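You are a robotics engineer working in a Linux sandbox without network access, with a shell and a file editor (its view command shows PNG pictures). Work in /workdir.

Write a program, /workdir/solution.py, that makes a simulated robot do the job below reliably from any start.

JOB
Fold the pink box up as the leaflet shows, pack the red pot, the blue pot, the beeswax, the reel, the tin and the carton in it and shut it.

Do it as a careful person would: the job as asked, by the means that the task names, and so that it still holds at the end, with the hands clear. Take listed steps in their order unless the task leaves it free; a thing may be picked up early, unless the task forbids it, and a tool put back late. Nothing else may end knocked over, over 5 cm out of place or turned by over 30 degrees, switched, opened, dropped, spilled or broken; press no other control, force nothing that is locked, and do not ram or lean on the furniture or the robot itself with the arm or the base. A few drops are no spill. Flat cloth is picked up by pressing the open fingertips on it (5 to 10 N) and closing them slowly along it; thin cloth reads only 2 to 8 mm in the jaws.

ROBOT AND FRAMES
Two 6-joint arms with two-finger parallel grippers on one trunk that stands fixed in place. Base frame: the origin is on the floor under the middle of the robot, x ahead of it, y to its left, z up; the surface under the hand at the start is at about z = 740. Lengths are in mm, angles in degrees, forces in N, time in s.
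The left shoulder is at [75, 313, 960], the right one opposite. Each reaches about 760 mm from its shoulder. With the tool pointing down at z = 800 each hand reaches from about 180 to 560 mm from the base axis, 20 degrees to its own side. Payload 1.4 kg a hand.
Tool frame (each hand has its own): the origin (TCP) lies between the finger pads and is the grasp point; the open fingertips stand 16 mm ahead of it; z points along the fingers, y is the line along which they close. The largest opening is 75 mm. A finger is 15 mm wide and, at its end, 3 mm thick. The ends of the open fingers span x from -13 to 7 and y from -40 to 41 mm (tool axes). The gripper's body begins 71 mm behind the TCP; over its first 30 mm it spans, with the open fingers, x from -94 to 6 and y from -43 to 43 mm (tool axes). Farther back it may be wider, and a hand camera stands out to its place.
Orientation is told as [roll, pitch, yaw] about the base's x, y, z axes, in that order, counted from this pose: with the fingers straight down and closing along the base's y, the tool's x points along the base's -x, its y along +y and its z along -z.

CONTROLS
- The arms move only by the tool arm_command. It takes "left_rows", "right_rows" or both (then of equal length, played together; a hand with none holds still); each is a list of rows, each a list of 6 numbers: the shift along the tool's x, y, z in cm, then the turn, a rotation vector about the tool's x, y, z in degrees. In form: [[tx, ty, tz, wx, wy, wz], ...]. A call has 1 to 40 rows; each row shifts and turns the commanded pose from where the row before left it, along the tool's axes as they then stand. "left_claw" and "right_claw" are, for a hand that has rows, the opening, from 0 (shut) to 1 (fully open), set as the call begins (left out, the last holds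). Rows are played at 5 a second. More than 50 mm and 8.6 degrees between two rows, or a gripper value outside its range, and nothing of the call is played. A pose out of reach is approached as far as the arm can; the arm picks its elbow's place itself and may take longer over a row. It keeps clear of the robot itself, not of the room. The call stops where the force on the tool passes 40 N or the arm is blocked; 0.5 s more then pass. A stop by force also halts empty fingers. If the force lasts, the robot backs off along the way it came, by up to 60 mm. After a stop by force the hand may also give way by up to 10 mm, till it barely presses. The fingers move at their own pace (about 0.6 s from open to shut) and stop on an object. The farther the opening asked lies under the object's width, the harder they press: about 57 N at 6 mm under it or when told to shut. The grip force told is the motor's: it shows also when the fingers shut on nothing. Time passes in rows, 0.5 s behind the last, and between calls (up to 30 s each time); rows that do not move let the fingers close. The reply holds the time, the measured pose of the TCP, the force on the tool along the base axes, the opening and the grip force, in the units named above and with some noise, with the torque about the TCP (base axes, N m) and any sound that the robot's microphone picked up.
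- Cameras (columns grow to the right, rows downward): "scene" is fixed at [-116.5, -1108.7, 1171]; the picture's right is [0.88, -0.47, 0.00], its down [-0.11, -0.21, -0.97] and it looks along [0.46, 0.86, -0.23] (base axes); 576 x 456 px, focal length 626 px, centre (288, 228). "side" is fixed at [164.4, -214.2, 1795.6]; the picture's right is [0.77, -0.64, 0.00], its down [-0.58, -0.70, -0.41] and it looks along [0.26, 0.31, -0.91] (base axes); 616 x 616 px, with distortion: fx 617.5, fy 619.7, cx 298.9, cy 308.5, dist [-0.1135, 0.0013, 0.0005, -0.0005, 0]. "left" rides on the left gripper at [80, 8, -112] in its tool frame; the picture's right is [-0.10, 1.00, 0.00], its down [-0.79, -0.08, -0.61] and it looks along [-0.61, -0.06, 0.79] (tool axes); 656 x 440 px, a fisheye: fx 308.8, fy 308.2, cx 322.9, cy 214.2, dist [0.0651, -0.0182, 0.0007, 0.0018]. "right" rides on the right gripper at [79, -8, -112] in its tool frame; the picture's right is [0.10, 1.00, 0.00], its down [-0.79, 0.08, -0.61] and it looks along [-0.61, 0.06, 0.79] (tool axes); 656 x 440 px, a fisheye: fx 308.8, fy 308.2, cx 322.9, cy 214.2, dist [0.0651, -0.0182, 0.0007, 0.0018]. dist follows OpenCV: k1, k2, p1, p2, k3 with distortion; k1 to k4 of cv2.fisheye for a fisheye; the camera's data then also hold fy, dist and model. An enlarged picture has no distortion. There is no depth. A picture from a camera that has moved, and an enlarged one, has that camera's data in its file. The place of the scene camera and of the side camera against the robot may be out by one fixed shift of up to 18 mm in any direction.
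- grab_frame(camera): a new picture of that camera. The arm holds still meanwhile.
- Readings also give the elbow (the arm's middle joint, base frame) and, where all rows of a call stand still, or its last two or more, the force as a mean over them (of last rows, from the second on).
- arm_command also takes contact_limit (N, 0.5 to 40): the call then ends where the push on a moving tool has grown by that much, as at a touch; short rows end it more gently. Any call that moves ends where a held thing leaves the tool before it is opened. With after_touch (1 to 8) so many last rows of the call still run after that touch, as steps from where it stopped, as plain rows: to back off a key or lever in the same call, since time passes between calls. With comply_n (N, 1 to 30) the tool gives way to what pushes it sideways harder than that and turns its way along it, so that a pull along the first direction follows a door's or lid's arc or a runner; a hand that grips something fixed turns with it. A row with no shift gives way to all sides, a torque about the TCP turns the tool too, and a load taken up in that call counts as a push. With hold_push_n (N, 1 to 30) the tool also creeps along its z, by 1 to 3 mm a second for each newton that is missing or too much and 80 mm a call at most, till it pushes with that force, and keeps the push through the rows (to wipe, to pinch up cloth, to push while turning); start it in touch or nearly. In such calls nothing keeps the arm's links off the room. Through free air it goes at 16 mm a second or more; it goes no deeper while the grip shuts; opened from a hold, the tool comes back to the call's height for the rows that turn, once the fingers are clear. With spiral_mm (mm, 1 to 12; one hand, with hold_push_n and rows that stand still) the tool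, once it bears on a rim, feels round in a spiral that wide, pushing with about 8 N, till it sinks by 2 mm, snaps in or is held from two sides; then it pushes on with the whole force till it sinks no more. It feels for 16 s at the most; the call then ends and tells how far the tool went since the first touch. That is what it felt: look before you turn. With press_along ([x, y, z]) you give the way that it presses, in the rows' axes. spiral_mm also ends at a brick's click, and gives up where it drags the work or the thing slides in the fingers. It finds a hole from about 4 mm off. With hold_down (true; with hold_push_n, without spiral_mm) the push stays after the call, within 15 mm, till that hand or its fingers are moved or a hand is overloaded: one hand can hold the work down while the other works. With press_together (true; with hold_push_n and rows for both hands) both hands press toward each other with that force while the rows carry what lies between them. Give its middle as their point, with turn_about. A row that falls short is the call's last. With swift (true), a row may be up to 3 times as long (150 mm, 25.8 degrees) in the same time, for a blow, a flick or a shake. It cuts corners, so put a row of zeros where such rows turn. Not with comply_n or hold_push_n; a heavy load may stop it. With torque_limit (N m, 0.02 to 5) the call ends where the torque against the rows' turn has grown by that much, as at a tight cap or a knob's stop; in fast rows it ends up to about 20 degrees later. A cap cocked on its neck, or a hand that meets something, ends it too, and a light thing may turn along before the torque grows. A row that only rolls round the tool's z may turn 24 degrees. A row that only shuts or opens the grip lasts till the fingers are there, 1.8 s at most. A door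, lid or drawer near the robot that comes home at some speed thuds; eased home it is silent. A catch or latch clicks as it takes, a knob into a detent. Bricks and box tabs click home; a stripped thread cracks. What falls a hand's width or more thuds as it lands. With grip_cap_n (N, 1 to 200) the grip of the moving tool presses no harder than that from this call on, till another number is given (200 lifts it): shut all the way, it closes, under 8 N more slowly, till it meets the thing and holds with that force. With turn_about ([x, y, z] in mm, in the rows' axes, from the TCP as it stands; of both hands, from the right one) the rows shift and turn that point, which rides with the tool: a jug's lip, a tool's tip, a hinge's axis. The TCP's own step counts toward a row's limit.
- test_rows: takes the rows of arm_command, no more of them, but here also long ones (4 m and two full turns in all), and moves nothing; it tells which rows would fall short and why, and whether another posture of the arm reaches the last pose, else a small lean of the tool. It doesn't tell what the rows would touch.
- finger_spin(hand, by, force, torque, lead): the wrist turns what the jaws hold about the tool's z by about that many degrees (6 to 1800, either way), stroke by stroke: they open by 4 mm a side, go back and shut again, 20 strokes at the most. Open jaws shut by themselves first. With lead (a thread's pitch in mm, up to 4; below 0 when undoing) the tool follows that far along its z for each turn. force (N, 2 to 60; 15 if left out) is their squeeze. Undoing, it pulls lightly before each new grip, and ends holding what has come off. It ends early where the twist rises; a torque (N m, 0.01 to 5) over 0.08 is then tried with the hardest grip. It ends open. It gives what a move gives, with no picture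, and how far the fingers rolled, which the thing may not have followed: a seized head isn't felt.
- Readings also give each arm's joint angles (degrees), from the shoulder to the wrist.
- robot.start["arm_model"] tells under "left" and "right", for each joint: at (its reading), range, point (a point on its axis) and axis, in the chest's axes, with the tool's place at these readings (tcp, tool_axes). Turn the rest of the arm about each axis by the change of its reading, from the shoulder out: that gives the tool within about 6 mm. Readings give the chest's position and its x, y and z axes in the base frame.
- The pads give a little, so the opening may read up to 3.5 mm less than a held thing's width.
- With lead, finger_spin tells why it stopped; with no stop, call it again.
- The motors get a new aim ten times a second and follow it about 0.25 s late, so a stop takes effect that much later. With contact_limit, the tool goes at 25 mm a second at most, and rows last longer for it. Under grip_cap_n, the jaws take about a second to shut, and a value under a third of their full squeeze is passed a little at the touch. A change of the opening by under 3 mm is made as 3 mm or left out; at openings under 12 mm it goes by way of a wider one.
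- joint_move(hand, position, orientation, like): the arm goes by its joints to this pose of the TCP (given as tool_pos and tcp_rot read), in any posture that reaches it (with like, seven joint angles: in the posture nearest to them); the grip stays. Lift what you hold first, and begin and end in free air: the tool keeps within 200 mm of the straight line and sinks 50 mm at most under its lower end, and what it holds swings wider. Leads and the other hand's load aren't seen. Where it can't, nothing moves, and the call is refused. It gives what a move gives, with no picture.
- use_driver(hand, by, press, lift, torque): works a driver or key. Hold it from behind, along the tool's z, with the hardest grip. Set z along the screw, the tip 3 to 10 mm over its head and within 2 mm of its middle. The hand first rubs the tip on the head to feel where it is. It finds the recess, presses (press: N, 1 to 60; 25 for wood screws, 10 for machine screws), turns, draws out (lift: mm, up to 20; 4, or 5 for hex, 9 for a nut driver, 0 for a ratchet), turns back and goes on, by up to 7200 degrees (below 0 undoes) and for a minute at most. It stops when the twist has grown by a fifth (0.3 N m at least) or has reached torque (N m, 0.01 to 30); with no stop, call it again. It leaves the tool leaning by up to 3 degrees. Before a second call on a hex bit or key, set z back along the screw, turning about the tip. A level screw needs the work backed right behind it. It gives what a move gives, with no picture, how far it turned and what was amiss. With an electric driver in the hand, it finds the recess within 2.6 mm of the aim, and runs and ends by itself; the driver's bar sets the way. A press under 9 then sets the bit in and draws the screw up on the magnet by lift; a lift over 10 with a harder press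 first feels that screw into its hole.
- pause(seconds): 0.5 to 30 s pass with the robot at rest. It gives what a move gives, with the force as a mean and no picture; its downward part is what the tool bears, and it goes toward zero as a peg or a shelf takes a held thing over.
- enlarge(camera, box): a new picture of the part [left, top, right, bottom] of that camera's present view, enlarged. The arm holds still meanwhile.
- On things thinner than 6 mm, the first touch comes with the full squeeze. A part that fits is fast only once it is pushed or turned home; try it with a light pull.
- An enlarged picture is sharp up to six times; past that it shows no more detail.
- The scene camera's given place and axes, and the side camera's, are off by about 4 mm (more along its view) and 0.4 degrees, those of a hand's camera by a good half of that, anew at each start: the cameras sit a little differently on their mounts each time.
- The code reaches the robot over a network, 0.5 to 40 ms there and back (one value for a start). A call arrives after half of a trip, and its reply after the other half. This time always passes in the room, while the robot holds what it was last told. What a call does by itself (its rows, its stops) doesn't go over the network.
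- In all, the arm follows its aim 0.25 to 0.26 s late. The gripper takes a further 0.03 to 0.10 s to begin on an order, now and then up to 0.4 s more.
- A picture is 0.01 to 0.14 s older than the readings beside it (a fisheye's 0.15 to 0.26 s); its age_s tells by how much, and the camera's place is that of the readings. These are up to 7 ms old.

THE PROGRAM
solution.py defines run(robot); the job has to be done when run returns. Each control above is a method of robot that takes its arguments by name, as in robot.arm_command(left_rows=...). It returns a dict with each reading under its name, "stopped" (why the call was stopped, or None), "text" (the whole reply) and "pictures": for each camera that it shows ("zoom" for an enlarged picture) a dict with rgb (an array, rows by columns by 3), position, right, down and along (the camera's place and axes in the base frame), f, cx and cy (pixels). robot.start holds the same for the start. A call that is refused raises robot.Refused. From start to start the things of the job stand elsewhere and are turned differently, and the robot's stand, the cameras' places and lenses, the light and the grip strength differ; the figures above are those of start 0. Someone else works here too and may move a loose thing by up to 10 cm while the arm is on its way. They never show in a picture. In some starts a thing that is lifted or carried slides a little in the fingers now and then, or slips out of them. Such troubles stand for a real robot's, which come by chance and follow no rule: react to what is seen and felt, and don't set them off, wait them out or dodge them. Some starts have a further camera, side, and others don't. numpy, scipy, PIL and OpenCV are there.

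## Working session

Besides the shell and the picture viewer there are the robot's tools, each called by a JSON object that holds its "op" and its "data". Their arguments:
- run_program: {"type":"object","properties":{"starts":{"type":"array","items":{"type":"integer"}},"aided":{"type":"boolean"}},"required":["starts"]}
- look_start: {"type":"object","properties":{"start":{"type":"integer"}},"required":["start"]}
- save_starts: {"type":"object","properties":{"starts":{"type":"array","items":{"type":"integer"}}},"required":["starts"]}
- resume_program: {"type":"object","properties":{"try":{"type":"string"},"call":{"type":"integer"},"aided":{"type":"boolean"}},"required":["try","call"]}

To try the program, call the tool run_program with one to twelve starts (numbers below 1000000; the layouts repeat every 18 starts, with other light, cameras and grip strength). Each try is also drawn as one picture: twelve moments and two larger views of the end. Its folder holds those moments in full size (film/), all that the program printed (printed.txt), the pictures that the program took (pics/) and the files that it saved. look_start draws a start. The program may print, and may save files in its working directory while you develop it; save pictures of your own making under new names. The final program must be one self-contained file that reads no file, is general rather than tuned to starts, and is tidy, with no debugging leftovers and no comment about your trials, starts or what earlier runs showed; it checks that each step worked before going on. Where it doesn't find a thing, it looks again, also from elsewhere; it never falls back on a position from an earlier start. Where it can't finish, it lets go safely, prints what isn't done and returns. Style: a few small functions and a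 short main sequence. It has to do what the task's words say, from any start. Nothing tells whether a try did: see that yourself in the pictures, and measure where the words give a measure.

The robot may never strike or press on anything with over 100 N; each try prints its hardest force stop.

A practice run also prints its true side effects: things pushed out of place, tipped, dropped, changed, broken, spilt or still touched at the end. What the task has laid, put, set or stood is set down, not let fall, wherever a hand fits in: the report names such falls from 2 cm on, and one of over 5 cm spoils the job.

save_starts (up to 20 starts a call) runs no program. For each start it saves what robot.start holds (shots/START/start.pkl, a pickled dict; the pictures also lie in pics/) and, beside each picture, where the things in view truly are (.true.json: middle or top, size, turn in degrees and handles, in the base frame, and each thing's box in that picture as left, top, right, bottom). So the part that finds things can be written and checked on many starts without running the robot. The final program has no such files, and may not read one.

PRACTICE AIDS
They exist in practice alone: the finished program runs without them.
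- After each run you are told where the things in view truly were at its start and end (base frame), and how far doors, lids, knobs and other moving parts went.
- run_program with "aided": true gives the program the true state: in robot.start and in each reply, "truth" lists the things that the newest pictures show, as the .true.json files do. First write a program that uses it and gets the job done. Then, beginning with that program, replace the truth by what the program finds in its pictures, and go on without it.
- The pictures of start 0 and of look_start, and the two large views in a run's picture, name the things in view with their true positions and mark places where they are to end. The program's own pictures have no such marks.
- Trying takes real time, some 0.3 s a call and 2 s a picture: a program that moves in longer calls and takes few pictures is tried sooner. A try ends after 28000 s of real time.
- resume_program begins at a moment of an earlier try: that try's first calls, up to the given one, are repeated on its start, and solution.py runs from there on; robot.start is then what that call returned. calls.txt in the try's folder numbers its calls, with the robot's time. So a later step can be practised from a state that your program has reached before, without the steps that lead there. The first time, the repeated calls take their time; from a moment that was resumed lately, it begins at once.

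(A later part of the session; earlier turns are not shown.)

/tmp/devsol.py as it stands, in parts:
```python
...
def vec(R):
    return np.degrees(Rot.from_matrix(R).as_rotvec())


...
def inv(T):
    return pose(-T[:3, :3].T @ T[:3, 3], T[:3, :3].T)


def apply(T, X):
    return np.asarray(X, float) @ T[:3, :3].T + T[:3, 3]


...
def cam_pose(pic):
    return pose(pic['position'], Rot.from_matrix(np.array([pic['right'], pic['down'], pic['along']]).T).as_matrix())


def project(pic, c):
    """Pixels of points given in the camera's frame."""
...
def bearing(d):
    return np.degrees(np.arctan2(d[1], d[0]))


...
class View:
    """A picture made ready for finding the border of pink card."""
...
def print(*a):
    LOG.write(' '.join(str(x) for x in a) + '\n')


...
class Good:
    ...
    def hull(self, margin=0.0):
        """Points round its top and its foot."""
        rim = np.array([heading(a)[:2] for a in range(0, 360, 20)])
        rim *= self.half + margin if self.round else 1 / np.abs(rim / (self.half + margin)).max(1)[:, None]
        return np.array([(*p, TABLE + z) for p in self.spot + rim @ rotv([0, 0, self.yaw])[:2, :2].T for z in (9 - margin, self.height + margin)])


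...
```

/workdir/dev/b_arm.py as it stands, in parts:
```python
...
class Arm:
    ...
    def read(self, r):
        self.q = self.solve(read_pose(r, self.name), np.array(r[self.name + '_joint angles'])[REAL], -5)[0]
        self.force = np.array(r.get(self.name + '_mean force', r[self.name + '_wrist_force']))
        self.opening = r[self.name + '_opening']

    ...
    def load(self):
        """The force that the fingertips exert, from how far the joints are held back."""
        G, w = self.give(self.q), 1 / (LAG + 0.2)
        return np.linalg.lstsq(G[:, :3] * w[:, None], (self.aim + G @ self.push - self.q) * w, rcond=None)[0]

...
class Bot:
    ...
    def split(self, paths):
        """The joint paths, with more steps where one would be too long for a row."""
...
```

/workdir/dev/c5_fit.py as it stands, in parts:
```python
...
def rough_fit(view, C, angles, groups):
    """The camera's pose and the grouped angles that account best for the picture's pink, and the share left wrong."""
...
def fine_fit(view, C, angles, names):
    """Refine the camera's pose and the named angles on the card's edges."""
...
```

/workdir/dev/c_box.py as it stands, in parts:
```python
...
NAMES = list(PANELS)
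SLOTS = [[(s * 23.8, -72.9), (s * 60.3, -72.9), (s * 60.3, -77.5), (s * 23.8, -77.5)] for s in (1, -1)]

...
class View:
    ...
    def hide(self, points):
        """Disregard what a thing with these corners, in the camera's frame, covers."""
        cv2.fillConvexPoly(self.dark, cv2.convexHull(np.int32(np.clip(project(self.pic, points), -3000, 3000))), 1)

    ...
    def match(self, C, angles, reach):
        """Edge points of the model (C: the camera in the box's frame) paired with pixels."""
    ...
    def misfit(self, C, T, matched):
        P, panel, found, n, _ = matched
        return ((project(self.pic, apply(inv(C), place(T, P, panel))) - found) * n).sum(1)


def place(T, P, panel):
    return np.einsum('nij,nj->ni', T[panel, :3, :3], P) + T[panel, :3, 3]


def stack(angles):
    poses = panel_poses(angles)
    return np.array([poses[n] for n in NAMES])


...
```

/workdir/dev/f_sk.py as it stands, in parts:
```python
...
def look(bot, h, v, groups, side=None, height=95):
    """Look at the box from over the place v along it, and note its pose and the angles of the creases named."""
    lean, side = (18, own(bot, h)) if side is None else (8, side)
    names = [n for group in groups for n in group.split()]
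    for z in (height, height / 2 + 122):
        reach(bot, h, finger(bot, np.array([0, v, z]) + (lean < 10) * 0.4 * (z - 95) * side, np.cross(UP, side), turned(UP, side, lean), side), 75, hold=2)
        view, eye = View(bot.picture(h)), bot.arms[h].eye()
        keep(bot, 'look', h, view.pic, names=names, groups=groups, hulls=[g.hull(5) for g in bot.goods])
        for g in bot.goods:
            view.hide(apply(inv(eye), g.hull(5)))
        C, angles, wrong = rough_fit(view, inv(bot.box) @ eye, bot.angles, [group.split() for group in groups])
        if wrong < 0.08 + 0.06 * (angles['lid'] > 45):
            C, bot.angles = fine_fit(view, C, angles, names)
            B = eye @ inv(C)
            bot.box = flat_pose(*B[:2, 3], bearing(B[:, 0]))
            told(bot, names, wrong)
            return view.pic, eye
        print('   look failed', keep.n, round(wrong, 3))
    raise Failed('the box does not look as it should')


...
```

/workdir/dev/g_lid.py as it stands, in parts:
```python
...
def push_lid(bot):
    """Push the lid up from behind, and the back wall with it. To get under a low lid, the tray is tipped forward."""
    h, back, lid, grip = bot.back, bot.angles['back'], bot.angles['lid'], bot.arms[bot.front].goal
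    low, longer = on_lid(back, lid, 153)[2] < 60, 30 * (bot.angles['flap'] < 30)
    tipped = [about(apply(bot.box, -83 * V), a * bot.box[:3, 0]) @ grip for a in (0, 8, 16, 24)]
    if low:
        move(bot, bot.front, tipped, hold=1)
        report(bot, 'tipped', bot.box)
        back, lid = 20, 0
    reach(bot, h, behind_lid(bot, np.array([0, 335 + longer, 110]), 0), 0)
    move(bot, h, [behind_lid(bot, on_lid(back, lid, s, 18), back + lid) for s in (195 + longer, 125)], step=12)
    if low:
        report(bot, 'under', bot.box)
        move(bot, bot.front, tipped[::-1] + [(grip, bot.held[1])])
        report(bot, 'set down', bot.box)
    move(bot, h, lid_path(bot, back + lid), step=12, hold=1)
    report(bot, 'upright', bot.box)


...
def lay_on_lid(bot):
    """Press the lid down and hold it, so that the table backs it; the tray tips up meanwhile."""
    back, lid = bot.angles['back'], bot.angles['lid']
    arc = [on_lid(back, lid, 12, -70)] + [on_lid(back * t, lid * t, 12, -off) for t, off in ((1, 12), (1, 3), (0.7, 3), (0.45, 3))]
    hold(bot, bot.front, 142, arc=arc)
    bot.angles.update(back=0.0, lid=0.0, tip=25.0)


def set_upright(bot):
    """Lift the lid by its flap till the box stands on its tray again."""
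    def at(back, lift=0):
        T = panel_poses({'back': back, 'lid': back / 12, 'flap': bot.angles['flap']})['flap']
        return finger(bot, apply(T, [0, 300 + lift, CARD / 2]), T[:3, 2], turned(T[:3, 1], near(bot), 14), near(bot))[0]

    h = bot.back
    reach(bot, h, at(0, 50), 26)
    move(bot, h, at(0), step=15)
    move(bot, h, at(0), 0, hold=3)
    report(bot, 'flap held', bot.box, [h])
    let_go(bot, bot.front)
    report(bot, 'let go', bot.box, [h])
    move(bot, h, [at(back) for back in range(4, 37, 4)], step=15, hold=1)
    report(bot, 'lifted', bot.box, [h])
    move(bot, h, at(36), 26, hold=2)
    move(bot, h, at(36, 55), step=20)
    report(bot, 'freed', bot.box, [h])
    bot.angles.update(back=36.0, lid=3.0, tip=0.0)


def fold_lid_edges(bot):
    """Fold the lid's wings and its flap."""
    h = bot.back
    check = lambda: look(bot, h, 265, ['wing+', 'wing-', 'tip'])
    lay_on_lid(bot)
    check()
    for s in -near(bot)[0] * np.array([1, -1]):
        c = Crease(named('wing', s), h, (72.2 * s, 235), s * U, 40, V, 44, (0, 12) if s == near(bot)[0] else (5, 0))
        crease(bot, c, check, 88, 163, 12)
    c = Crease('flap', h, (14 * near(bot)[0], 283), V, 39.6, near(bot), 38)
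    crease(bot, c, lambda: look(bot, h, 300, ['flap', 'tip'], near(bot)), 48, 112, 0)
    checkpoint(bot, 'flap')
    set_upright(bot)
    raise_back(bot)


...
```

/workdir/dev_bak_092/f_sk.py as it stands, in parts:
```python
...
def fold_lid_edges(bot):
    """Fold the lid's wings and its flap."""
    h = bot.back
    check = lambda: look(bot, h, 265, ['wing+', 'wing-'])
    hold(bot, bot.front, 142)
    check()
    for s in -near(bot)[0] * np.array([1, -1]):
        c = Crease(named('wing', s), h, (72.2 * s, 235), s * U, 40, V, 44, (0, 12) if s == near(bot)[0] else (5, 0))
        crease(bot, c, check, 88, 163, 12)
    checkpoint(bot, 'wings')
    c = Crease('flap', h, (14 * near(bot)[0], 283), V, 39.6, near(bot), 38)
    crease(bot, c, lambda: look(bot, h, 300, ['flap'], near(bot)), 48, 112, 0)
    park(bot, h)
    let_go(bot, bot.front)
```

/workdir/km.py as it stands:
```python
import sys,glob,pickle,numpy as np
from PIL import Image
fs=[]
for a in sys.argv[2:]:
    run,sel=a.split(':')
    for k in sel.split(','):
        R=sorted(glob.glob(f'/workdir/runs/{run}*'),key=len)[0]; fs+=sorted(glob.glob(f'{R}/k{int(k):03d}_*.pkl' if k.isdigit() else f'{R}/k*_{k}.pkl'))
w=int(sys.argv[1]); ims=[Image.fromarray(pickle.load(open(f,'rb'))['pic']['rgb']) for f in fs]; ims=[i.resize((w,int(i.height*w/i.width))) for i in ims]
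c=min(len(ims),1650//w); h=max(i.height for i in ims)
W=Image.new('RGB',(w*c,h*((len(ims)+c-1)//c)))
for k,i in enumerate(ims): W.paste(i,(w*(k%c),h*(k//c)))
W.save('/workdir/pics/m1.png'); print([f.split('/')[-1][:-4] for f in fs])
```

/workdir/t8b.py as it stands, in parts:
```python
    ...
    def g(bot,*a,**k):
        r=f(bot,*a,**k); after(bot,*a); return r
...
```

```bash
cd /workdir && cat dev/c5_fit.py; cat dev/d_dev.py; cat mk.sh; ls *.py
```

```text
# The angles that each crease can have.
SPANS = {'side': (-2, 110), 'fear': (-70, 130), 'bear': (-70, 130), 'wing': (-2, 125), 'flap': (-2, 110),
         'front': (-2, 100), 'roll': (-2, 185), 'back': (-2, 95), 'lid': (-10, 100), 'tip': (0, 48)}


def rings(spacing=14):
    """The panels' outlines in short steps: each one's ends, outward normal, whether it is a crease, and panel."""
    out = []
    for i, (_, _, _, corners, creased) in enumerate(PANELS.values()):
        P = np.c_[corners, np.zeros(len(corners))]
        sign = np.sign(cv2.contourArea(np.float32(corners), True))
        for j, (a, b) in enumerate(zip(P, np.roll(P, -1, 0))):
            steps = np.linspace(a, b, 2 + int(np.linalg.norm(b - a) / spacing))
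            out += [(p, q, sign * np.cross(unit(b - a), UP), j in creased, i) for p, q in zip(steps, steps[1:])]
    return map(np.array, zip(*out))


RING_A, RING_B, RING_N, RING_CREASE, RING_PANEL = rings()
MIDDLES = np.array([RING_A[RING_PANEL == i].mean(0) for i in range(len(NAMES))])


def render(pic, C, angles):
    """Where the camera at C, in the box's frame, would see pink; the card's cut edges aren't pink."""
    T, image = stack(angles), np.zeros(pic['rgb'].shape[:2], np.uint8)
    middles = place(T, MIDDLES, np.arange(len(T)))
    eyes = np.einsum('nji,nj->ni', T[:, :3, :3], C[:3, 3] - T[:, :3, 3])
    corners = np.stack([place(inv(C) @ T, P, RING_PANEL) for P in (RING_A, RING_A + CARD * UP, RING_B + CARD * UP, RING_B)], 1)
    quads = np.int32(8 * np.clip(project(pic, corners) - 0.5, -3000, 3000))
    facing = ((eyes[RING_PANEL] - RING_A) * RING_N).sum(1) > 0
    for i in np.lexsort((-np.linalg.norm(middles - C[:3, 3], axis=1), middles[:, 2] > 6)):
        mine = RING_PANEL == i
        cv2.fillPoly(image, [quads[mine, int(eyes[i, 2] > CARD / 2)]], 1, shift=3)
        for value in (1, 0):
            cv2.fillPoly(image, list(quads[mine & facing & (RING_CREASE == value)]), value, shift=3)
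    return image


def rough_fit(view, C, angles, groups):
    """The camera's pose and the grouped angles that account best for the picture's pink, and the share left wrong."""
    signs = np.float32(pink(view.pic['rgb'].astype(np.float32)) * 2 - 1)
    evidence = cv2.GaussianBlur(signs * (1 - view.dark), (0, 0), 1.2)
    score = lambda state: float(np.vdot(evidence, render(view.pic, *state)))
    slide = lambda state, x: (pose([x[0], x[1], 0], rotv([0, 0, x[2]])) @ state[0], state[1])
    state = C, dict(angles)
    for steps in ((8, 4), (16, 4, 2, 1), (2, 1)):
        for group in groups:
            state = scan(score, state, group, steps[-1] == 4)
        for step in steps:
            for _ in range(12):
                best = max([state] + [slide(state, s * x) for x in np.diag([step, step, step / 2]) for s in (1, -1)], key=score)
                if best is state:
                    break
                state = best
    drawn = evidence[render(view.pic, *state) > 0]
    return (*state, (np.sum(drawn < -0.5) + 500) / (np.sum(drawn > 0.5) + 500))


def scan(score, state, group, wide):
    """The best angles for one or two creases that hang together."""
    spans = [SPANS[n.strip('+-')] for n in group]
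    bent = lambda values: (state[0], {**state[1], **dict(zip(group, values))})
    if wide and len(group) > 1:
        state = max([state, *map(bent, product(*(np.arange(*span, step) for span, step in zip(spans, (5, 12)))))], key=score)
    for name, span in zip(group, spans):
        state = max([state] + [(state[0], {**state[1], name: a}) for a in np.arange(*span, 3.0)], key=score)
    return state


def fine_fit(view, C, angles, names):
    """Refine the camera's pose and the named angles on the card's edges."""
    def state(x):
        bent = {**angles, **{n: angles[n] + a for n, a in zip(names, x[7:])}}
        return pose(x[:3], rotv([0, 0, x[5]])) @ C @ nudge([0, 0, 0, *x[3:5], x[6]]), bent

    x, doubt = np.zeros(7 + len(names)), np.array([3, 3, 0.4, 0.08, 0.08, 2, 0.08] + [4] * len(names))
    for reach in (8, 5, 3, 3):
        m = view.match(*state(x), reach)
        misfit = lambda x: np.r_[view.misfit(state(x)[0], stack(state(x)[1]), m), x / doubt * 0.5]
        x = least_squares(misfit, x, loss='cauchy', f_scale=max(0.7, reach / 5), max_nfev=8).x
    return state(x)


import pickle, sys
np.set_printoptions(suppress=True, precision=2, linewidth=170)
LOG = open('log.txt', 'w', buffering=1)
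SHORT = {'left side': 'side-', 'right side': 'side+', 'left front ear': 'fear-', 'right front ear': 'fear+', 'left back ear': 'bear-', 'right back ear': 'bear+',
         'left lid wing': 'wing-', 'right lid wing': 'wing+', 'front wall': 'front', 'wall top': 'top', 'inner wall': 'inner', 'back wall': 'back', 'lid': 'lid', 'lid flap': 'flap'}


def print(*a):
    LOG.write(' '.join(str(x) for x in a) + '\n')


def truth(r):
    t = {x['name']: x for x in r.get('truth', [])}
    b = t.get('pink box')
    return (b and (*b['centre'], b['yaw'], b['tilt'])), {SHORT[k[9:]]: v['now'] for k, v in t.items() if k[9:] in SHORT}


def true_box(r):
    b = truth(r)[0]
    return flat_pose(b[0], b[1], b[3])


def tip_pose(p, yaw, lean=(0, 0), at=(0, 0, TIP)):
    """lean: where the fingers point, as degrees toward +x and +y."""
    R = rotv([lean[1], -lean[0], 0]) @ rpy(0, 0, yaw)
    return pose(np.asarray(p, float) - R @ at, R)


def rnd(x):
    return '(' + ','.join(f'{v:.0f}' for v in x) + ')'


def report(bot, tag, B, hands=HANDS):
    s = f'{tag}'
    for h in hands:
        a = bot.arms[h]
        n, g = apply(inv(B) @ a.now, [0, 0, TIP]), apply(inv(B) @ a.goal, [0, 0, TIP])
        s += f' {h[0]} {rnd(n)} d{rnd(n - g)} e{rnd(B[:3, :3].T @ vec(a.now[:3, :3] @ a.goal[:3, :3].T) * 10)} F{rnd(-B[:3, :3].T @ a.force)} o{a.opening:.0f}'
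    b, ang = truth(bot.reply)
    old, bot.told = getattr(bot, 'told', {}), {**getattr(bot, 'told', {}), **ang}
    print(s, '|', b and [round(b[i]) for i in (0, 1, 2, 3)], ' '.join(f'{k}={v:.1f}' for k, v in sorted(ang.items()) if abs(v - old.get(k, 0)) > 1.5 or k in getattr(bot, 'watch', ())), *heard(bot))


def heard(bot):
    return [l for l in bot.reply["text"].splitlines() if "hear" in l or "click" in l]


def full(bot):
    a = truth(snap(bot, bot.box, 'scene', 45, (-65, -60, 35)))[1]
    a.update(truth(snap(bot, bot.box, 'side', 45, (65, -60, 35)))[1])
    print('      ', ' '.join(f'{k}={v:.1f}' for k, v in sorted(a.items()) if abs(v) > .5))


def snap(bot, B, cam='side', w=170, at=(0, 0, 20)):
    p = bot.robot.start['pictures'].get(cam) or bot.cams[cam]
    c = apply(inv(cam_pose(p)) @ B, at)
    q, r = project(p, c), w / c[2] * p['f']
    H, W = p['rgb'].shape[:2]
    return bot.robot.enlarge(camera=cam, box=[int(max(0, q[0] - r)), int(max(0, q[1] - r)), int(min(W, q[0] + r)), int(min(H, q[1] + r))])


def keep(bot, tag, h, pic, **more):
    arm = bot.arms[h]
    keep.n = getattr(keep, 'n', 0) + 1
    pickle.dump(dict(tag=tag, h=h, pic=pic, q=arm.q, C=arm.now @ arm.mount, opening=arm.opening, box=bot.box, angles=dict(getattr(bot, 'angles', {})),
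                     truth=bot.last.get('truth') if hasattr(bot, 'last') else None, **more), open(f'k{keep.n:03d}_{tag}.pkl', 'wb'))


class Counted:
    def __init__(self, robot, n=0, start=None):
        self.seen = {}
        self.r, self.n, self.start, self.Refused = robot, n, start or robot.start, robot.Refused

    def __getattr__(self, k):
        def call(**kw):
            self.n += 1
            r = getattr(self.r, k)(**kw)
            self.seen.update(truth(r)[1])
            return r
        return call


def checkpoint(bot, name):
    state = {k: v for k, v in bot.__dict__.items() if k not in ('robot', 'arms', 'fit', 'goods', 'last')}
    pickle.dump((bot.robot.n, bot.robot.start, {h: a.__dict__ for h, a in bot.arms.items()}, state, [g.__dict__ for g in bot.goods]), open(f'ck_{name}.pkl', 'wb'))
    print('CHECKPOINT', name, bot.robot.n, f"t={bot.reply['time_s']:.0f}")


def resume(robot, run, name):
    import glob
    n, start, arms, state, things = pickle.load(open(sorted(glob.glob(f'/workdir/runs/{run}*/ck_{name}.pkl'), key=len)[0], 'rb'))
    bot = Bot(Counted(robot, n, start))
    bot.__dict__.update(state)
    bot.goods = goods()
    bot.angles.setdefault('tip', 0.0)
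    for g, t in zip(bot.goods, things):
        g.spot, g.yaw = t['spot'], t['yaw']
    for h in HANDS:
        bot.arms[h].__dict__.update(arms[h])
    return bot
#!/bin/bash
# mk.sh [upto] [run checkpoint]
cd /workdir/dev; cat a_base.py b_arm.py c_box.py c2_find.py c5_fit.py d_dev.py c3_cal.py c4_goods.py d2_look.py f_sk.py g_lid.py h_pack.py z_main.py > ../solution.py
if [ -n "$2" ]; then F="('$2', '$3')"; else F=None; fi
printf "\n\nUPTO, FROM = '${1:-done}', $F\n" >> ../solution.py
[ -n "$4" ] && cat "$4" >> ../solution.py
python3 -m py_compile ../solution.py
cp ../solution.py /tmp/devsol.py
edit1.py
ev.py
ev2.py
final_A.py
km.py
lastopen.py
mkfinal.py
mkset.py
mont.py
ov.py
sm.py
solution.py
summ.py
t10.py
t11.py
t4.py
t6.py
t7.py
t8.py
t8b.py
t9.py
tk.py
w1.py
w2.py
w3.py
w4.py
x2.py
```

```bash
cd /workdir && cat > x3.py <<'E'
import sys,glob,pickle,os,numpy as np,cv2
os.chdir('/tmp'); sys.path.insert(0,'/tmp')
import devsol as S
from PIL import Image
ims=[]
for a in sys.argv[1:]:
    run,sel=a.split(':')
    for k in sel.split(','):
        R=sorted(glob.glob(f'/workdir/runs/{run}*'),key=len)[0]
        d=pickle.load(open(glob.glob(f'{R}/k{int(k):03d}_look.pkl')[0],'rb'))
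        view=S.View(d['pic']); eye=S.cam_pose(d['pic']) if 0 else None
        print(d.keys())
        break
E
python3 x3.py 093:5; grep -n "def eye" -A8 dev/b_arm.py; cat ov.py | head -40
```

```text
dict_keys(['tag', 'h', 'pic', 'q', 'C', 'opening', 'box', 'angles', 'truth', 'names', 'groups', 'hulls'])
58:    def eye(self, q=None):
59-        return self.true(self.q if q is None else q) @ self.mount
60-
61-    def joints(self, T, seed, margin=3.0):
62-        q, err = self.solve(inv(self.seat) @ T, seed + self.offset, margin)
63-        return q - self.offset - self.sag(q), err
64-
65-    def posture(self, T, margin=3.0):
66-        """Joint angles for a pose, however far off it is, or None."""
exec(open('/workdir/dev/off.py').read())
from PIL import Image
# ov.py run idx... : refit kept looks and draw the model's pink border
ims=[]
for a in sys.argv[1:]:
    run,sel=a.split(':')
    for i in sel.split(','):
        k=pickle.load(open(sorted(glob.glob(f'/workdir/runs/{run}*/k{int(i):03d}_*.pkl'),key=len)[0],'rb'))
        view=View(k['pic']); C=inv(k['box'])@k['C']
        for sp in k.get('hulls',[]): view.hide(apply(inv(k['C']),sp))
        C,ang,wrong=rough_fit(view,C,k['angles'],[g.split() for g in k['groups']])
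        print(run,i,round(wrong,3),{n:round(ang[n]) for n in k['names']},'was',{n:round(k['angles'][n]) for n in k['names']})
        m=render(view.pic,C,ang); im=k['pic']['rgb'].copy()
        p=pink(im.astype(np.float32))
        im[(m>0)&~p&(view.dark==0)]=(0,90,255)
        im[cv2.morphologyEx(m,cv2.MORPH_GRADIENT,np.ones((2,2),np.uint8))>0]=(0,255,0)
        ims+=[k['pic']['rgb'],im]
rows=[np.hstack(ims[i:i+2]) for i in range(0,len(ims),2)]
Image.fromarray(np.vstack(rows)).save('/workdir/pics/m1.png')
```

```bash
cd /workdir && cat dev/off.py; cat > x3.py <<'E'
exec(open('/workdir/dev/off.py').read())
from PIL import Image
ims=[]
for a in sys.argv[1:]:
    run,sel=a.split(':')
    for i in sel.split(','):
        k=pickle.load(open(sorted(glob.glob(f'/workdir/runs/{run}*/k{int(i):03d}_*.pkl'),key=len)[0],'rb'))
        view=View(k['pic']); C0=inv(k['box'])@k['C']
        for sp in k.get('hulls',[]): view.hide(apply(inv(k['C']),sp))
        k['angles'].setdefault('tip',0)
        C,ang,wrong=rough_fit(view,C0,k['angles'],[g.split() for g in k['groups']])
        r={n:round(ang[n]) for n in k['names']}
        C,ang=fine_fit(view,C,ang,k['names'])
        print(run,i,round(wrong,3),r,{n:round(ang[n],1) for n in k['names']}, (C[:3,3]-C0[:3,3]).round(1), vec(C[:3,:3]@C0[:3,:3].T).round(2))
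        m=view.match(C,ang,3); res=view.misfit(C,stack(ang),m)
        im=cv2.resize(k['pic']['rgb'],None,fx=2.4,fy=2.4,interpolation=cv2.INTER_CUBIC)
        q=project(view.pic,apply(inv(C),place(stack(ang),m[0],m[1])))
        for a_,b_ in zip(q,m[2]):
            cv2.circle(im,tuple(np.int32(a_*2.4)),1,(0,255,0),-1); cv2.circle(im,tuple(np.int32(b_*2.4)),1,(0,0,255),-1)
        ims.append(im[:800,300:1120])
Image.fromarray(np.hstack(ims)).save('/workdir/pics/m1.png')
E
python3 x3.py 093:5 091_start68:55
```

```text
import pickle, json, sys, glob, builtins, os
os.chdir('/tmp')
exec(open('/tmp/devsol.py').read())
print = builtins.print
def start(n): return pickle.load(open(f'/workdir/shots/{n}/start.pkl','rb'))
def things(n):
    out={}
    for f in glob.glob(f'/workdir/shots/{n}/pics/*.true.json'):
        d=json.load(open(f))
        for t in (d if isinstance(d,list) else d.get('things',d)): out.setdefault(t['name'],t)
    return out
def kept(run,tag=''):
    return [dict(pickle.load(open(f,'rb')),file=f) for f in sorted(glob.glob(f'/workdir/runs/{run}/k[0-9]*{tag}.pkl'))]
def offbot(s):
    class R: start=s
    return Bot(R)
def hand_points(w=0):
    P=[]
    for s in (1,-1):
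        for x,t,z in ((5.5,1.7,16),(-5.5,1.7,16),(6,5,0),(-15,5,0),(6,6.5,-10),(-26,6.5,-10),(6,15,-34),(-48,15,-34),(6,24,-52),(-94,10,-55)):
            P.append((x,s*(w/2+t),z))
        P+=[(x,s*43,z) for x in (8,-94,-45) for z in (-71,-88)]
    P+=[(-44+29*np.cos(a),29*np.sin(a),z) for a in np.arange(8)*np.pi/4 for z in (-110,-150,-195)]
    P+=[(88+a,b,-118+c) for a in (-16,16) for b in (-22,22) for c in (-16,16)]
    return np.array(P,float)
def body(arm,q,w=0):
    """points with radii"""
    T,p,x=arm.chain(q)
    H=apply(T,hand_points(w))
    S=[(p[2]+t*(p[3]-p[2]),32) for t in np.linspace(0,1,7)]+[(p[4],35),(p[3],38)]
    return np.vstack([np.c_[H,np.zeros(len(H))],[[*a,r] for a,r in S]])
def plate_gap(S):
    d=np.c_[S[:,0]-170, np.abs(S[:,1])-425, np.maximum(S[:,2]-885,0*S[:,2]-1e3)]
    out=np.linalg.norm(np.maximum(d,0),axis=1)+np.minimum(d.max(1),0)
    return (out-S[:,3]).min()
093 5 0.014 {'wing+': -2, 'wing-': -2, 'tip': 21} {'wing+': np.float64(6.5), 'wing-': np.float64(-2.6), 'tip': np.float64(22.2)} [-10.3   1.    0.5] [-0.63 -1.58  0.74]
091_start68 55 0.017 {'wing+': -2, 'wing-': -2} {'wing+': np.float64(1.7), 'wing-': np.float64(1.4)} [ 1.3 -0.8  0.9] [-0.41 -0.02 -0.13]
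```

View /workdir/pics/m1.png

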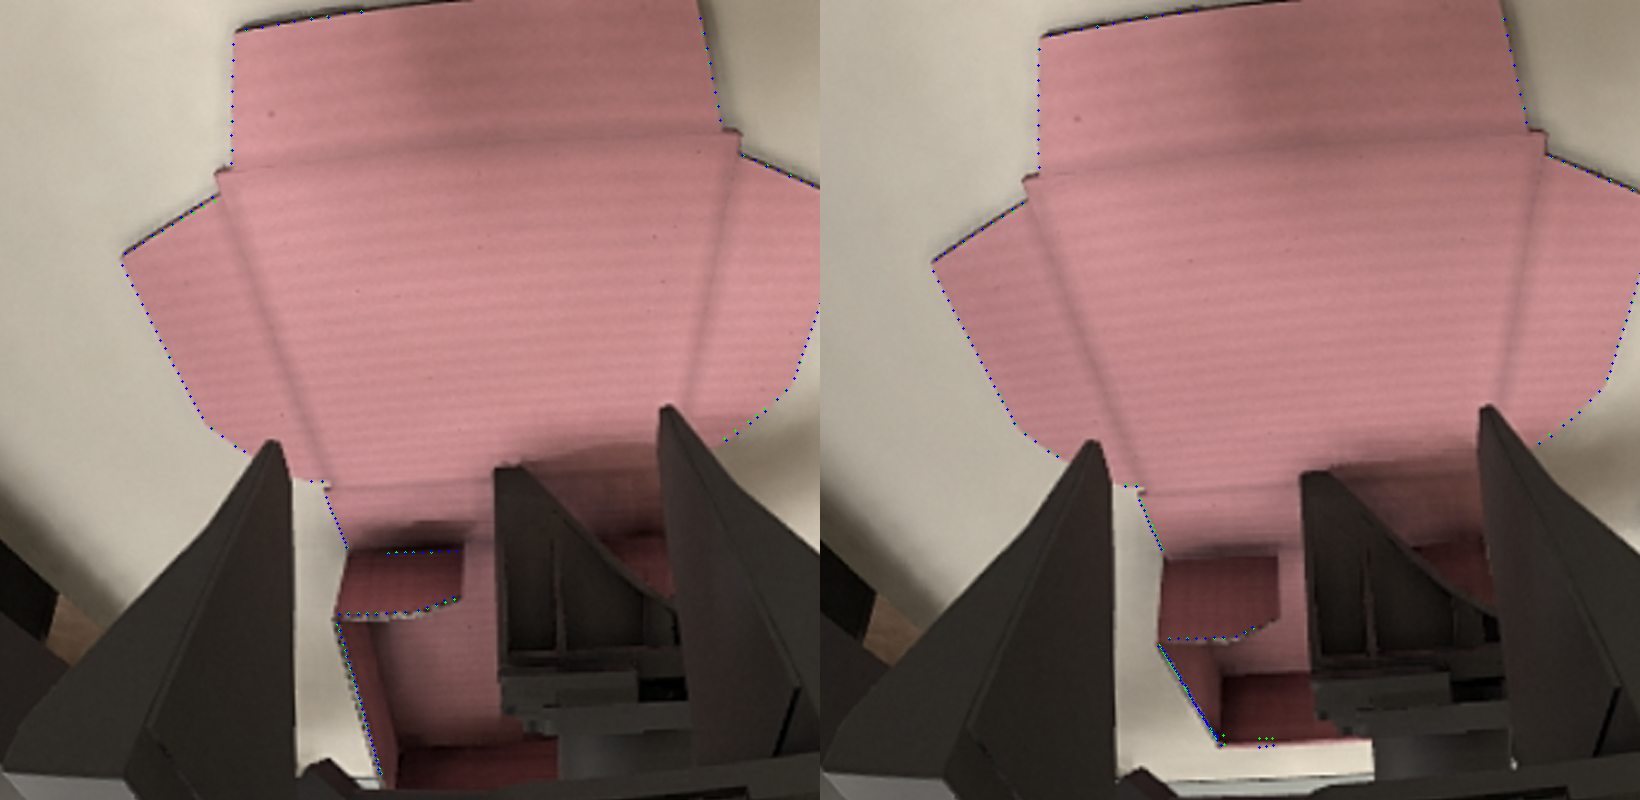

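```bash
cd /workdir && cat > x4.py <<'E'
exec(open('/workdir/dev/off.py').read())
import re
from multiprocessing import Pool
TRAY=np.array(list(product((-90,90),(-60,100),(0,120))),float)
def one(a):
    f,tr=a
    k=pickle.load(open(f,'rb')); out=[]
    for mask in (0,1):
        view=View(k['pic']); C0=inv(k['box'])@k['C']
        for sp in k.get('hulls',[]): view.hide(apply(inv(k['C']),sp))
        ang=dict(k['angles']); ang.setdefault('tip',0)
        groups=[g.split() for g in k['groups']]; names=k['names']
        if mask:
            view.hide(apply(inv(C0),TRAY)); ang['tip']=0
            groups=[g for g in groups if g!=['tip']]; names=[n for n in names if n!='tip']
        C,ang,wrong=rough_fit(view,C0,ang,groups)
        C,ang=fine_fit(view,C,ang,names)
        B=k['C']@inv(C)
        out.append((wrong,{n:ang[n]-tr[n] for n in tr if n!='tip'},B[:2,3],bearing(B[:,0]),np.linalg.norm(vec(C[:3,:3]@C0[:3,:3].T)[:2])))
    return f,tr,out
jobs=[]
for R in sorted(sum((glob.glob(f'/workdir/runs/{r}*') for r in sys.argv[1:]),[])):
    for l in open(R+'/log.txt'):
        m=re.match(r'\s+look (\d+) ',l)
        if m and re.search(r'(wing\+|flap)=',l):
            tr={n:float(t) for n,t in re.findall(r'(\S+)=[-\d.]+/([-\d]+)',l)}
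            if tr: jobs.append((f'{R}/k{int(m[1]):03d}_look.pkl',tr))
res=Pool(6).map(one,jobs)
for f,tr,out in res:
    big=max(abs(v) for o in out for v in o[1].values())>3.5 or '093' in f
    if big: print(f[14:],tr,*[f"| {o[0]:.3f} {[round(float(v),1) for v in o[1].values()]} {o[2].round(1)} {o[3]:.1f} t{o[4]:.1f}" for o in out])
for m in (0,1):
    e=np.array([v for f,tr,out in res for v in out[m][1].values()]); print(m,len(e),e.mean().round(2),e.std().round(2),np.abs(e).max().round(1),max(out[m][0] for f,tr,out in res))
d=np.array([[*(out[1][2]-out[0][2]),out[1][3]-out[0][3]] for f,tr,out in res if '093' not in f]); print(len(d),d.mean(0),d.std(0),np.abs(d).max(0))
E
nproc; time python3 x4.py 093 091
```

```text
2
091_start55/k069_look.pkl {'wing+': 97.0, 'wing-': 30.0} | 0.028 [1.5, -5.5] [383.6 -35.8] -3.9 t0.9 | 0.031 [0.4, -0.2] [380.6 -35.7] -4.5 t0.0
091_start55/k071_look.pkl {'flap': 14.0} | 0.019 [-5.2] [380.1 -36.7] -5.2 t0.7 | 0.022 [-1.5] [379.6 -36.3] -5.1 t0.6
091_start58/k050_look.pkl {'wing+': 11.0, 'wing-': 0.0} | 0.018 [6.5, -0.5] [389.  -37.5] 0.5 t1.1 | 0.015 [0.2, 0.1] [388.4 -37.8] 0.4 t0.0
091_start58/k054_look.pkl {'flap': 15.0} | 0.016 [-3.9] [386.4 -34.3] -1.4 t0.5 | 0.017 [-1.5] [386.1 -34.1] -1.4 t0.5
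091_start61/k058_look.pkl {'wing+': 97.0, 'wing-': 32.0} | 0.020 [2.0, -4.4] [379.3 -35.1] -0.4 t0.9 | 0.027 [0.7, 0.0] [376.4 -35.1] -0.9 t0.1
091_start62/k071_look.pkl {'flap': 16.0} | 0.015 [-5.2] [390.2 -32. ] 0.7 t0.5 | 0.017 [-2.3] [389.7 -31.7] 0.8 t0.7
091_start64/k056_look.pkl {'wing+': 23.0, 'wing-': 0.0} | 0.018 [4.5, 1.8] [397.4 -40.2] 3.9 t0.1 | 0.016 [1.0, 0.2] [395.5 -40.4] 3.5 t0.1
091_start66/k060_look.pkl {'wing+': 98.0, 'wing-': 0.0} | 0.022 [5.0, 1.4] [383.7 -47.8] 3.1 t0.3 | 0.015 [0.2, -0.0] [383.1 -47.8] 3.0 t0.0
091_start69/k059_look.pkl {'flap': 14.0} | 0.015 [-3.5] [384.3 -32.6] -2.8 t0.4 | 0.018 [-2.1] [384.1 -32.4] -2.8 t0.2
091_start71/k060_look.pkl {'flap': 15.0} | 0.015 [-3.8] [376.  -25.1] -1.4 t0.5 | 0.017 [-2.2] [375.4 -24.9] -1.3 t1.1
093_start68/k005_look.pkl {'wing+': 0.0, 'wing-': 0.0} | 0.014 [6.5, -2.6] [390.  -31.5] -1.8 t1.7 | 0.016 [-0.1, -0.2] [390.2 -31.6] -1.7 t0.1
093_start68/k006_look.pkl {'wing+': 5.0, 'wing-': 0.0} | 0.013 [8.6, -2.6] [391.5 -29.4] -1.5 t1.8 | 0.012 [0.2, -0.1] [391.5 -29.6] -1.4 t0.0
093_start68/k007_look.pkl {'wing+': 7.0, 'wing-': 0.0} | 0.018 [8.0, -2.7] [393.  -28.3] -0.4 t1.7 | 0.014 [-0.5, -0.4] [392.9 -28.5] -0.4 t0.1
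093_start68/k008_look.pkl {'wing+': 6.0, 'wing-': 0.0} | 0.019 [8.3, -2.1] [394.6 -27.2] 0.5 t1.5 | 0.015 [0.6, -0.3] [394.5 -27.4] 0.5 t0.1
093_start68/k009_look.pkl {'wing+': 6.0, 'wing-': 0.0} | 0.018 [8.5, -2.5] [395.5 -26.2] 1.7 t1.7 | 0.016 [0.1, -0.3] [395.4 -26.4] 1.7 t0.1
093_start68/k010_look.pkl {'wing+': 6.0, 'wing-': 0.0} | 0.014 [1.8, 1.0] [399.1 -23.8] 5.3 t0.4 | 0.016 [-0.5, -0.2] [398.7 -23.9] 5.2 t0.0
093_start68/k011_look.pkl {'wing+': 21.0, 'wing-': 0.0} | 0.012 [5.1, -0.2] [399.3 -23.3] 5.4 t0.8 | 0.013 [-0.4, -0.2] [398.3 -23.8] 5.2 t0.1
093_start68/k012_look.pkl {'wing+': 79.0, 'wing-': 0.0} | 0.013 [-0.7, -1.6] [398.6 -24. ] 5.3 t1.4 | 0.013 [-0.1, -0.4] [398.8 -24. ] 5.4 t0.1
093_start68/k013_look.pkl {'wing+': 81.0, 'wing-': 0.0} | 0.015 [-0.5, 1.1] [399.3 -23.9] 5.4 t0.5 | 0.015 [0.1, -0.3] [399.1 -24. ] 5.4 t0.1
0 212 0.76 2.12 8.6 0.03251767972580155
1 212 0.12 0.63 2.3 0.04234259711545878
112 [-0.89 -0.05 -0.17] [0.84 0.2  0.19] [4.29 1.24 0.95]
real	1m6.918s
user	2m10.702s
sys	0m0.692s
```

```bash
cd /workdir && python3 - <<'E'
import re
def sub(f,a,b):
    s=open(f).read(); assert s.count(a)==1,(f,a,s.count(a)); open(f,'w').write(s.replace(a,b))
import shutil
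shutil.copy('dev_bak_092/c_box.py','dev/c_box.py'); shutil.copy('dev_bak_092/c5_fit.py','dev/c5_fit.py')
sub('dev/f_sk.py',"""        for g in bot.goods:
            view.hide(apply(inv(eye), g.hull(5)))
""","""        for hull in [g.hull(5) for g in bot.goods] + [apply(bot.box, TRAY)] * (v > 200):
            view.hide(apply(inv(eye), hull))
""")
sub('dev/c_box.py',"SLOTS = [[","TRAY = np.array(list(product((-90, 90), (-60, 100), (0, 120))), float)  # the room it takes while it is tipped\nSLOTS = [[")
sub('dev/g_lid.py',"bot.angles.update(back=0.0, lid=0.0, tip=25.0)","bot.angles.update(back=0.0, lid=0.0)")
sub('dev/g_lid.py',"bot.angles.update(back=36.0, lid=3.0, tip=0.0)","bot.angles.update(back=36.0, lid=3.0)")
sub('dev/g_lid.py',"['wing+', 'wing-', 'tip']","['wing+', 'wing-']")
sub('dev/g_lid.py',"['flap', 'tip']","['flap']")
sub('dev/d_dev.py',"    bot.angles.setdefault('tip', 0.0)\n","    bot.angles.pop('tip', 0.0)\n")
E
grep -n "tip'" dev/[a-h]_*.py dev/c[2-5]*.py dev/d2_look.py dev/z*.py; for f in dev_bak_092/*.py; do cmp -s $f dev/$(basename $f) || echo differs $f; done; grep -n "look(bot" dev/[fgh]_*.py | grep -v "_old\|_v2\|_air"; ./mk.sh edges 093_start68 open
```

```text
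dev/b_arm.py:139:        self.box, self.angles = None, dict.fromkeys([*NAMES, 'roll', 'tip'], 0.0)
dev/d_dev.py:97:    bot.angles.pop('tip', 0.0)
differs dev_bak_092/b_arm.py
differs dev_bak_092/c_box.py
differs dev_bak_092/d_dev.py
differs dev_bak_092/f_sk.py
differs dev_bak_092/g_lid.py
differs dev_bak_092/off.py
differs dev_bak_092/z_main.py
differs dev_bak_092/zz_final.py
dev/f_sk.py:85:def look(bot, h, v, groups, side=None, height=95):
dev/f_sk.py:215:    check = lambda: look(bot, h, -90, ['side+', 'side-', 'fear+', 'fear-'])
dev/f_sk.py:277:        look(bot, h, d * 75, ['side+', 'side-', *ears])
dev/f_sk.py:369:        look(bot, h, -120, ['front roll'], near(bot))
dev/g_lid.py:78:        look(bot, bot.front, -20, ['back lid'])
dev/g_lid.py:123:    check = lambda: look(bot, h, 265, ['wing+', 'wing-'])
dev/g_lid.py:130:    crease(bot, c, lambda: look(bot, h, 300, ['flap'], near(bot)), 48, 112, 0)
dev/g_lid.py:228:    look(bot, bot.front, 0, ['lid'], near(bot), 230)
dev/h_pack.py:256:        look(bot, bot.front, -20, [])
dev/h_pack.py:268:        view = look(bot, bot.front, -20, ['back lid'])
```

```bash
cd /workdir && cp dev_bak_092/b_arm.py dev/b_arm.py && diff dev_bak_092/off.py dev/off.py; sed -i "/bot.angles.pop('tip'/d" dev/d_dev.py; ./mk.sh edges 093_start68 open; grep CHECKPOINT runs/093_start68/log.txt
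```

```text
3c3
< exec(open('/workdir/solution.py').read())
---
> exec(open('/tmp/devsol.py').read())
CHECKPOINT gathered 397 t=759
CHECKPOINT open 416 t=804
```

{"op": "resume_program", "data": {"try": "093_start68", "call": 416, "aided": true}}

```text
start 68: the program ran to its end; ended at 1015 s after 124 calls; force stops 0; side effects: none; picture: runs/094_start68/film.png
truly, at the start (base frame, mm): pink box middle [288.0, -92.0, 741.0], turned 17.0 degrees; red pot middle [436.0, 96.0, 751.0], turned 14.0 degrees; pink box inside top [287.0, -91.0, 743.0], turned 17.0 degrees; blue pot middle [499.0, -81.0, 751.0], turned -133.0 degrees; beeswax middle [481.0, -156.0, 749.0], turned 38.0 degrees; reel middle [466.0, 20.0, 750.0], turned -159.0 degrees; tin middle [560.0, 40.0, 749.0], turned 65.0 degrees; carton middle [500.0, -267.0, 750.0], turned 54.0 degrees; pink box front wall middle [318.0, -194.0, 741.0], turned to -0.0 degrees (shut 90.0, open 0.0); pink box wall top middle [326.0, -220.0, 741.0], turned to -0.0 degrees (shut 90.0, open 0.0); pink box inner wall middle [334.0, -246.0, 741.0], turned to 0.0 degrees (shut 90.0, open 0.0); pink box right front ear middle [415.0, -167.0, 741.0], turned to -0.0 degrees (shut 90.0, open 0.0); pink box left front ear middle [222.0, -224.0, 741.0], turned to -0.0 degrees (shut 90.0, open 0.0); pink box right side middle [384.0, -64.0, 741.0], turned to -0.0 degrees (shut 90.0, open 0.0); pink box left side middle [191.0, -121.0, 741.0], turned to -0.0 degrees (shut 90.0, open 0.0); pink box lid middle [229.0, 105.0, 741.0], turned to 0.0 degrees (shut 90.0, open 0.0)
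truly, at the end (base frame, mm): pink box middle [389.0, -30.0, 741.0], turned -2.0 degrees; red pot middle [557.0, -175.0, 751.0], turned -19.0 degrees; pink box inside top [389.0, -28.0, 743.0], turned -2.0 degrees; blue pot middle [561.0, -101.0, 751.0], turned -137.0 degrees; beeswax middle [572.0, -258.0, 749.0], turned 31.0 degrees; reel middle [511.0, -343.0, 750.0], turned 157.0 degrees; tin middle [381.0, -171.0, 749.0], turned 37.0 degrees; carton middle [586.0, -342.0, 750.0], turned 85.0 degrees; pink box wall top middle [386.0, -108.0, 790.0], turned to 88.8 degrees (shut 90.0, open 0.0); pink box inner wall middle [386.0, -105.0, 766.0], turned to 90.4 degrees (shut 90.0, open 0.0); pink box front wall middle [385.0, -112.0, 766.0], turned to 89.4 degrees (shut 90.0, open 0.0); pink box left side middle [312.0, -27.0, 766.0], turned to 89.9 degrees (shut 90.0, open 0.0); pink box right side middle [466.0, -33.0, 766.0], turned to 89.3 degrees (shut 90.0, open 0.0); pink box left back ear middle [343.0, 50.0, 766.0], turned to 91.1 degrees (shut 90.0, open 0.0); pink box right back ear middle [442.0, 47.0, 766.0], turned to 88.5 degrees (shut 90.0, open 0.0); pink box back wall middle [393.0, 72.0, 755.0], turned to 32.5 degrees (shut 90.0, open 0.0)
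truly, parts that move: pink box front wall turns from 90 (shut) to 0 (open) degrees: -0 at the start, -0 to 90.5 on the way, 89.4 at the end; pink box wall top turns from 90 (shut) to 0 (open) degrees: -0 at the start, -0 to 90.5 on the way, 88.8 at the end; pink box inner wall turns from 90 (shut) to 0 (open) degrees: 0 at the start, 0 to 90.5 on the way, 90.4 at the end; pink box right front ear turns from 90 (shut) to 0 (open) degrees: -0 at the start, -0 to -0 on the way, -0 at the end; pink box left front ear turns from 90 (shut) to 0 (open) degrees: -0 at the start, -0 to -0 on the way, -0 at the end; pink box right side turns from 90 (shut) to 0 (open) degrees: -0 at the start, -0 to 89.7 on the way, 89.3 at the end; pink box left side turns from 90 (shut) to 0 (open) degrees: -0 at the start, -0 to 90.1 on the way, 89.9 at the end; pink box lid turns from 90 (shut) to 0 (open) degrees: 0 at the start, -0.7 to 19.5 on the way, 4.4 at the end
```

```bash
cd /workdir && grep -v "track" runs/094_start68/log.txt | cut -c1-190; python3 km.py 540 094:look
```

```text
hold r (4,139,3) d(4,-3,-0) e(-12,-13,-1) F(4,3,-18) o0 | [387, -29, 770, -2] back=20.6 lid=-0.0
   look 1 t=818 wrong=0.016 (389,-31,-2) (387,-29,770,-2,21) wing+=-0.5/0 wing-=-0.4/0
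landed l (92,235,1) d(-2,0,0) e(-1,2,-2) F(2,0,-9) o56 | [387, -29, 770, -2] 
closed l (93,233,1) d(5,-2,-0) e(-3,-7,-3) F(-4,1,-8) o44 | [387, -29, 770, -2] 
pry l (91,233,-1) d(3,-2,-3) e(-5,-10,-4) F(-1,0,-19) o41 | [387, -29, 770, -2] 
rolled 15 l (86,234,5) d(2,-1,-3) e(-3,-4,-4) F(-4,1,-17) o41 | [387, -29, 770, -2] wing+=20.0
rolled 29 l (77,234,5) d(-6,-1,-8) e(-4,8,-4) F(-3,1,-8) o18 | [387, -29, 770, -2] wing+=5.6
   look 2 t=839 wrong=0.012 (391,-29,-2) (387,-29,769,-2,20) wing+=5.5/6 wing-=-0.3/0
landed l (91,235,1) d(-2,-1,0) e(-1,4,-4) F(1,0,-10) o58 | [387, -30, 769, -2] 
closed l (93,232,1) d(6,-3,0) e(-4,-12,-5) F(-4,0,-8) o46 | [387, -29, 769, -2] 
pry l (90,233,-1) d(4,-2,-3) e(-5,-10,-4) F(-1,0,-19) o41 | [387, -29, 769, -2] wing+=7.2
rolled 15 l (85,233,5) d(2,-2,-3) e(-2,-4,-5) F(-3,1,-17) o40 | [387, -29, 769, -2] wing+=26.9
rolled 29 l (84,232,10) d(4,-3,-3) e(-9,-8,-6) F(-5,1,-9) o36 | [387, -29, 769, -2] wing+=40.7
rolled 44 l (79,233,12) d(3,-2,-4) e(-7,-2,-3) F(-5,-0,-10) o34 | [387, -30, 769, -2] wing+=55.6
   look 3 t=862 wrong=0.013 (391,-29,-2) (387,-30,768,-2,19) wing+=21.4/21 wing-=-0.4/0
at l (71,236,6) d(-2,1,-1) e(1,3,2) F(-5,1,0) o75 | [387, -30, 768, -2] wing+=24.4
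f=12 l (-8,239,7) d(-14,4,-5) e(10,28,1) F(-2,1,-17) o75 | [387, -30, 768, -2] wing+=172.0
   look 4 t=880 wrong=0.015 (392,-29,-1) (387,-30,768,-2,19) wing+=96.5/96 wing-=-0.2/0
landed l (-97,236,0) d(-3,1,0) e(2,7,1) F(-2,1,-8) o57 | [387, -30, 768, -2] wing+=96.2
closed l (-94,237,0) d(-6,2,-1) e(7,11,-2) F(3,-0,-10) o45 | [387, -30, 768, -2] 
pry l (-93,237,-1) d(-6,2,-2) e(8,15,-2) F(2,1,-19) o41 | [387, -29, 768, -2] 
rolled 15 l (-90,237,6) d(-6,2,-2) e(12,12,-5) F(2,1,-19) o39 | [387, -29, 768, -2] wing-=19.8
rolled 29 l (-81,237,5) d(1,2,-8) e(6,1,-10) F(1,1,-18) o17 | [387, -29, 768, -2] wing-=6.9
   look 5 t=902 wrong=0.013 (391,-29,-1) (387,-29,768,-2,19) wing+=96.6/96 wing-=5.7/6
landed l (-97,236,1) d(-4,1,0) e(-1,8,4) F(-1,0,-7) o58 | [387, -29, 768, -2] 
closed l (-94,237,-0) d(-7,2,-1) e(4,12,1) F(4,1,-10) o46 | [387, -29, 768, -2] 
pry l (-93,237,-1) d(-6,2,-2) e(7,14,-2) F(2,1,-19) o40 | [387, -29, 768, -2] wing-=9.6
rolled 15 l (-89,237,6) d(-6,2,-2) e(9,13,-6) F(3,-0,-20) o40 | [387, -29, 768, -2] wing-=29.6
rolled 29 l (-87,237,10) d(-6,2,-3) e(12,15,-8) F(1,3,-20) o36 | [387, -29, 768, -2] wing-=44.2
rolled 44 l (-82,237,13) d(-5,2,-3) e(12,11,-7) F(3,1,-19) o36 | [387, -29, 768, -2] wing-=61.4
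   look 6 t=926 wrong=0.017 (392,-29,-1) (388,-29,768,-2,19) wing+=96.5/96 wing-=27.4/28
at l (-69,235,14) d(2,-1,1) e(-1,-1,-2) F(2,-1,-2) o75 | [388, -29, 768, -2] wing-=28.3
f=12 l (-0,236,7) d(5,1,-5) e(4,-10,-9) F(4,0,-9) o75 | [386, -28, 768, -3] wing-=172.0
   look 7 t=944 wrong=0.015 (390,-27,-2) (386,-28,768,-3,19) wing+=96.7/96 wing-=93.7/93
landed l (-16,305,0) d(-2,1,0) e(0,6,-2) F(-1,1,-8) o57 | [386, -28, 768, -3] wing-=93.1
closed l (-16,303,0) d(-2,5,-1) e(5,6,-2) F(-1,-2,-9) o45 | [386, -28, 768, -3] 
pry l (-17,301,-1) d(-3,3,-3) e(4,6,-0) F(-2,-1,-17) o38 | [386, -28, 768, -3] 
rolled 13 l (-17,299,4) d(-3,5,-3) e(5,12,3) F(1,-1,-21) o38 | [386, -28, 768, -3] flap=17.8
rolled 25 l (-16,296,8) d(-2,3,-3) e(5,9,4) F(1,-1,-21) o37 | [386, -28, 768, -3] flap=30.7
rolled 38 l (-16,293,12) d(-2,3,-2) e(7,3,6) F(2,-2,-20) o35 | [386, -28, 768, -3] flap=43.8
   look 8 t=975 wrong=0.015 (389,-29,-2) (386,-28,768,-3,19) flap=16.1/16
at l (-18,283,4) d(-3,-1,-2) e(-4,8,1) F(2,0,-2) o75 | [386, -28, 768, -3] flap=15.9
   look 9 t=988 wrong=0.017 (388,-30,-2) (386,-28,768,-3,19) flap=55.6/55
CHECKPOINT flap 528 t=988
flap held l (-2,293,15) d(-2,-0,-1) e(0,4,1) F(-0,-1,-2) o2 | [386, -28, 768, -3] flap=54.9
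let go l (-2,292,15) d(-2,-0,-1) e(-1,4,0) F(1,-2,-2) o2 | [387, -28, 768, -2] 
lifted l (-0,240,143) d(-0,2,-0) e(1,2,1) F(1,-1,1) o2 | [389, -30, 742, -2] back=34.9 lid=4.4
freed l (0,235,200) d(0,1,2) e(-1,1,2) F(1,-2,2) o26 | [389, -30, 741, -2] back=32.5
   look 10 t=1014 wrong=0.016 (391,-26,-2) (389,-30,741,-2,0) back=29.7/32 lid=8.6/4
CHECKPOINT edges 540 t=1014
['k001_look', 'k002_look', 'k003_look', 'k004_look', 'k005_look', 'k006_look', 'k007_look', 'k008_look', 'k009_look', 'k010_look']
```

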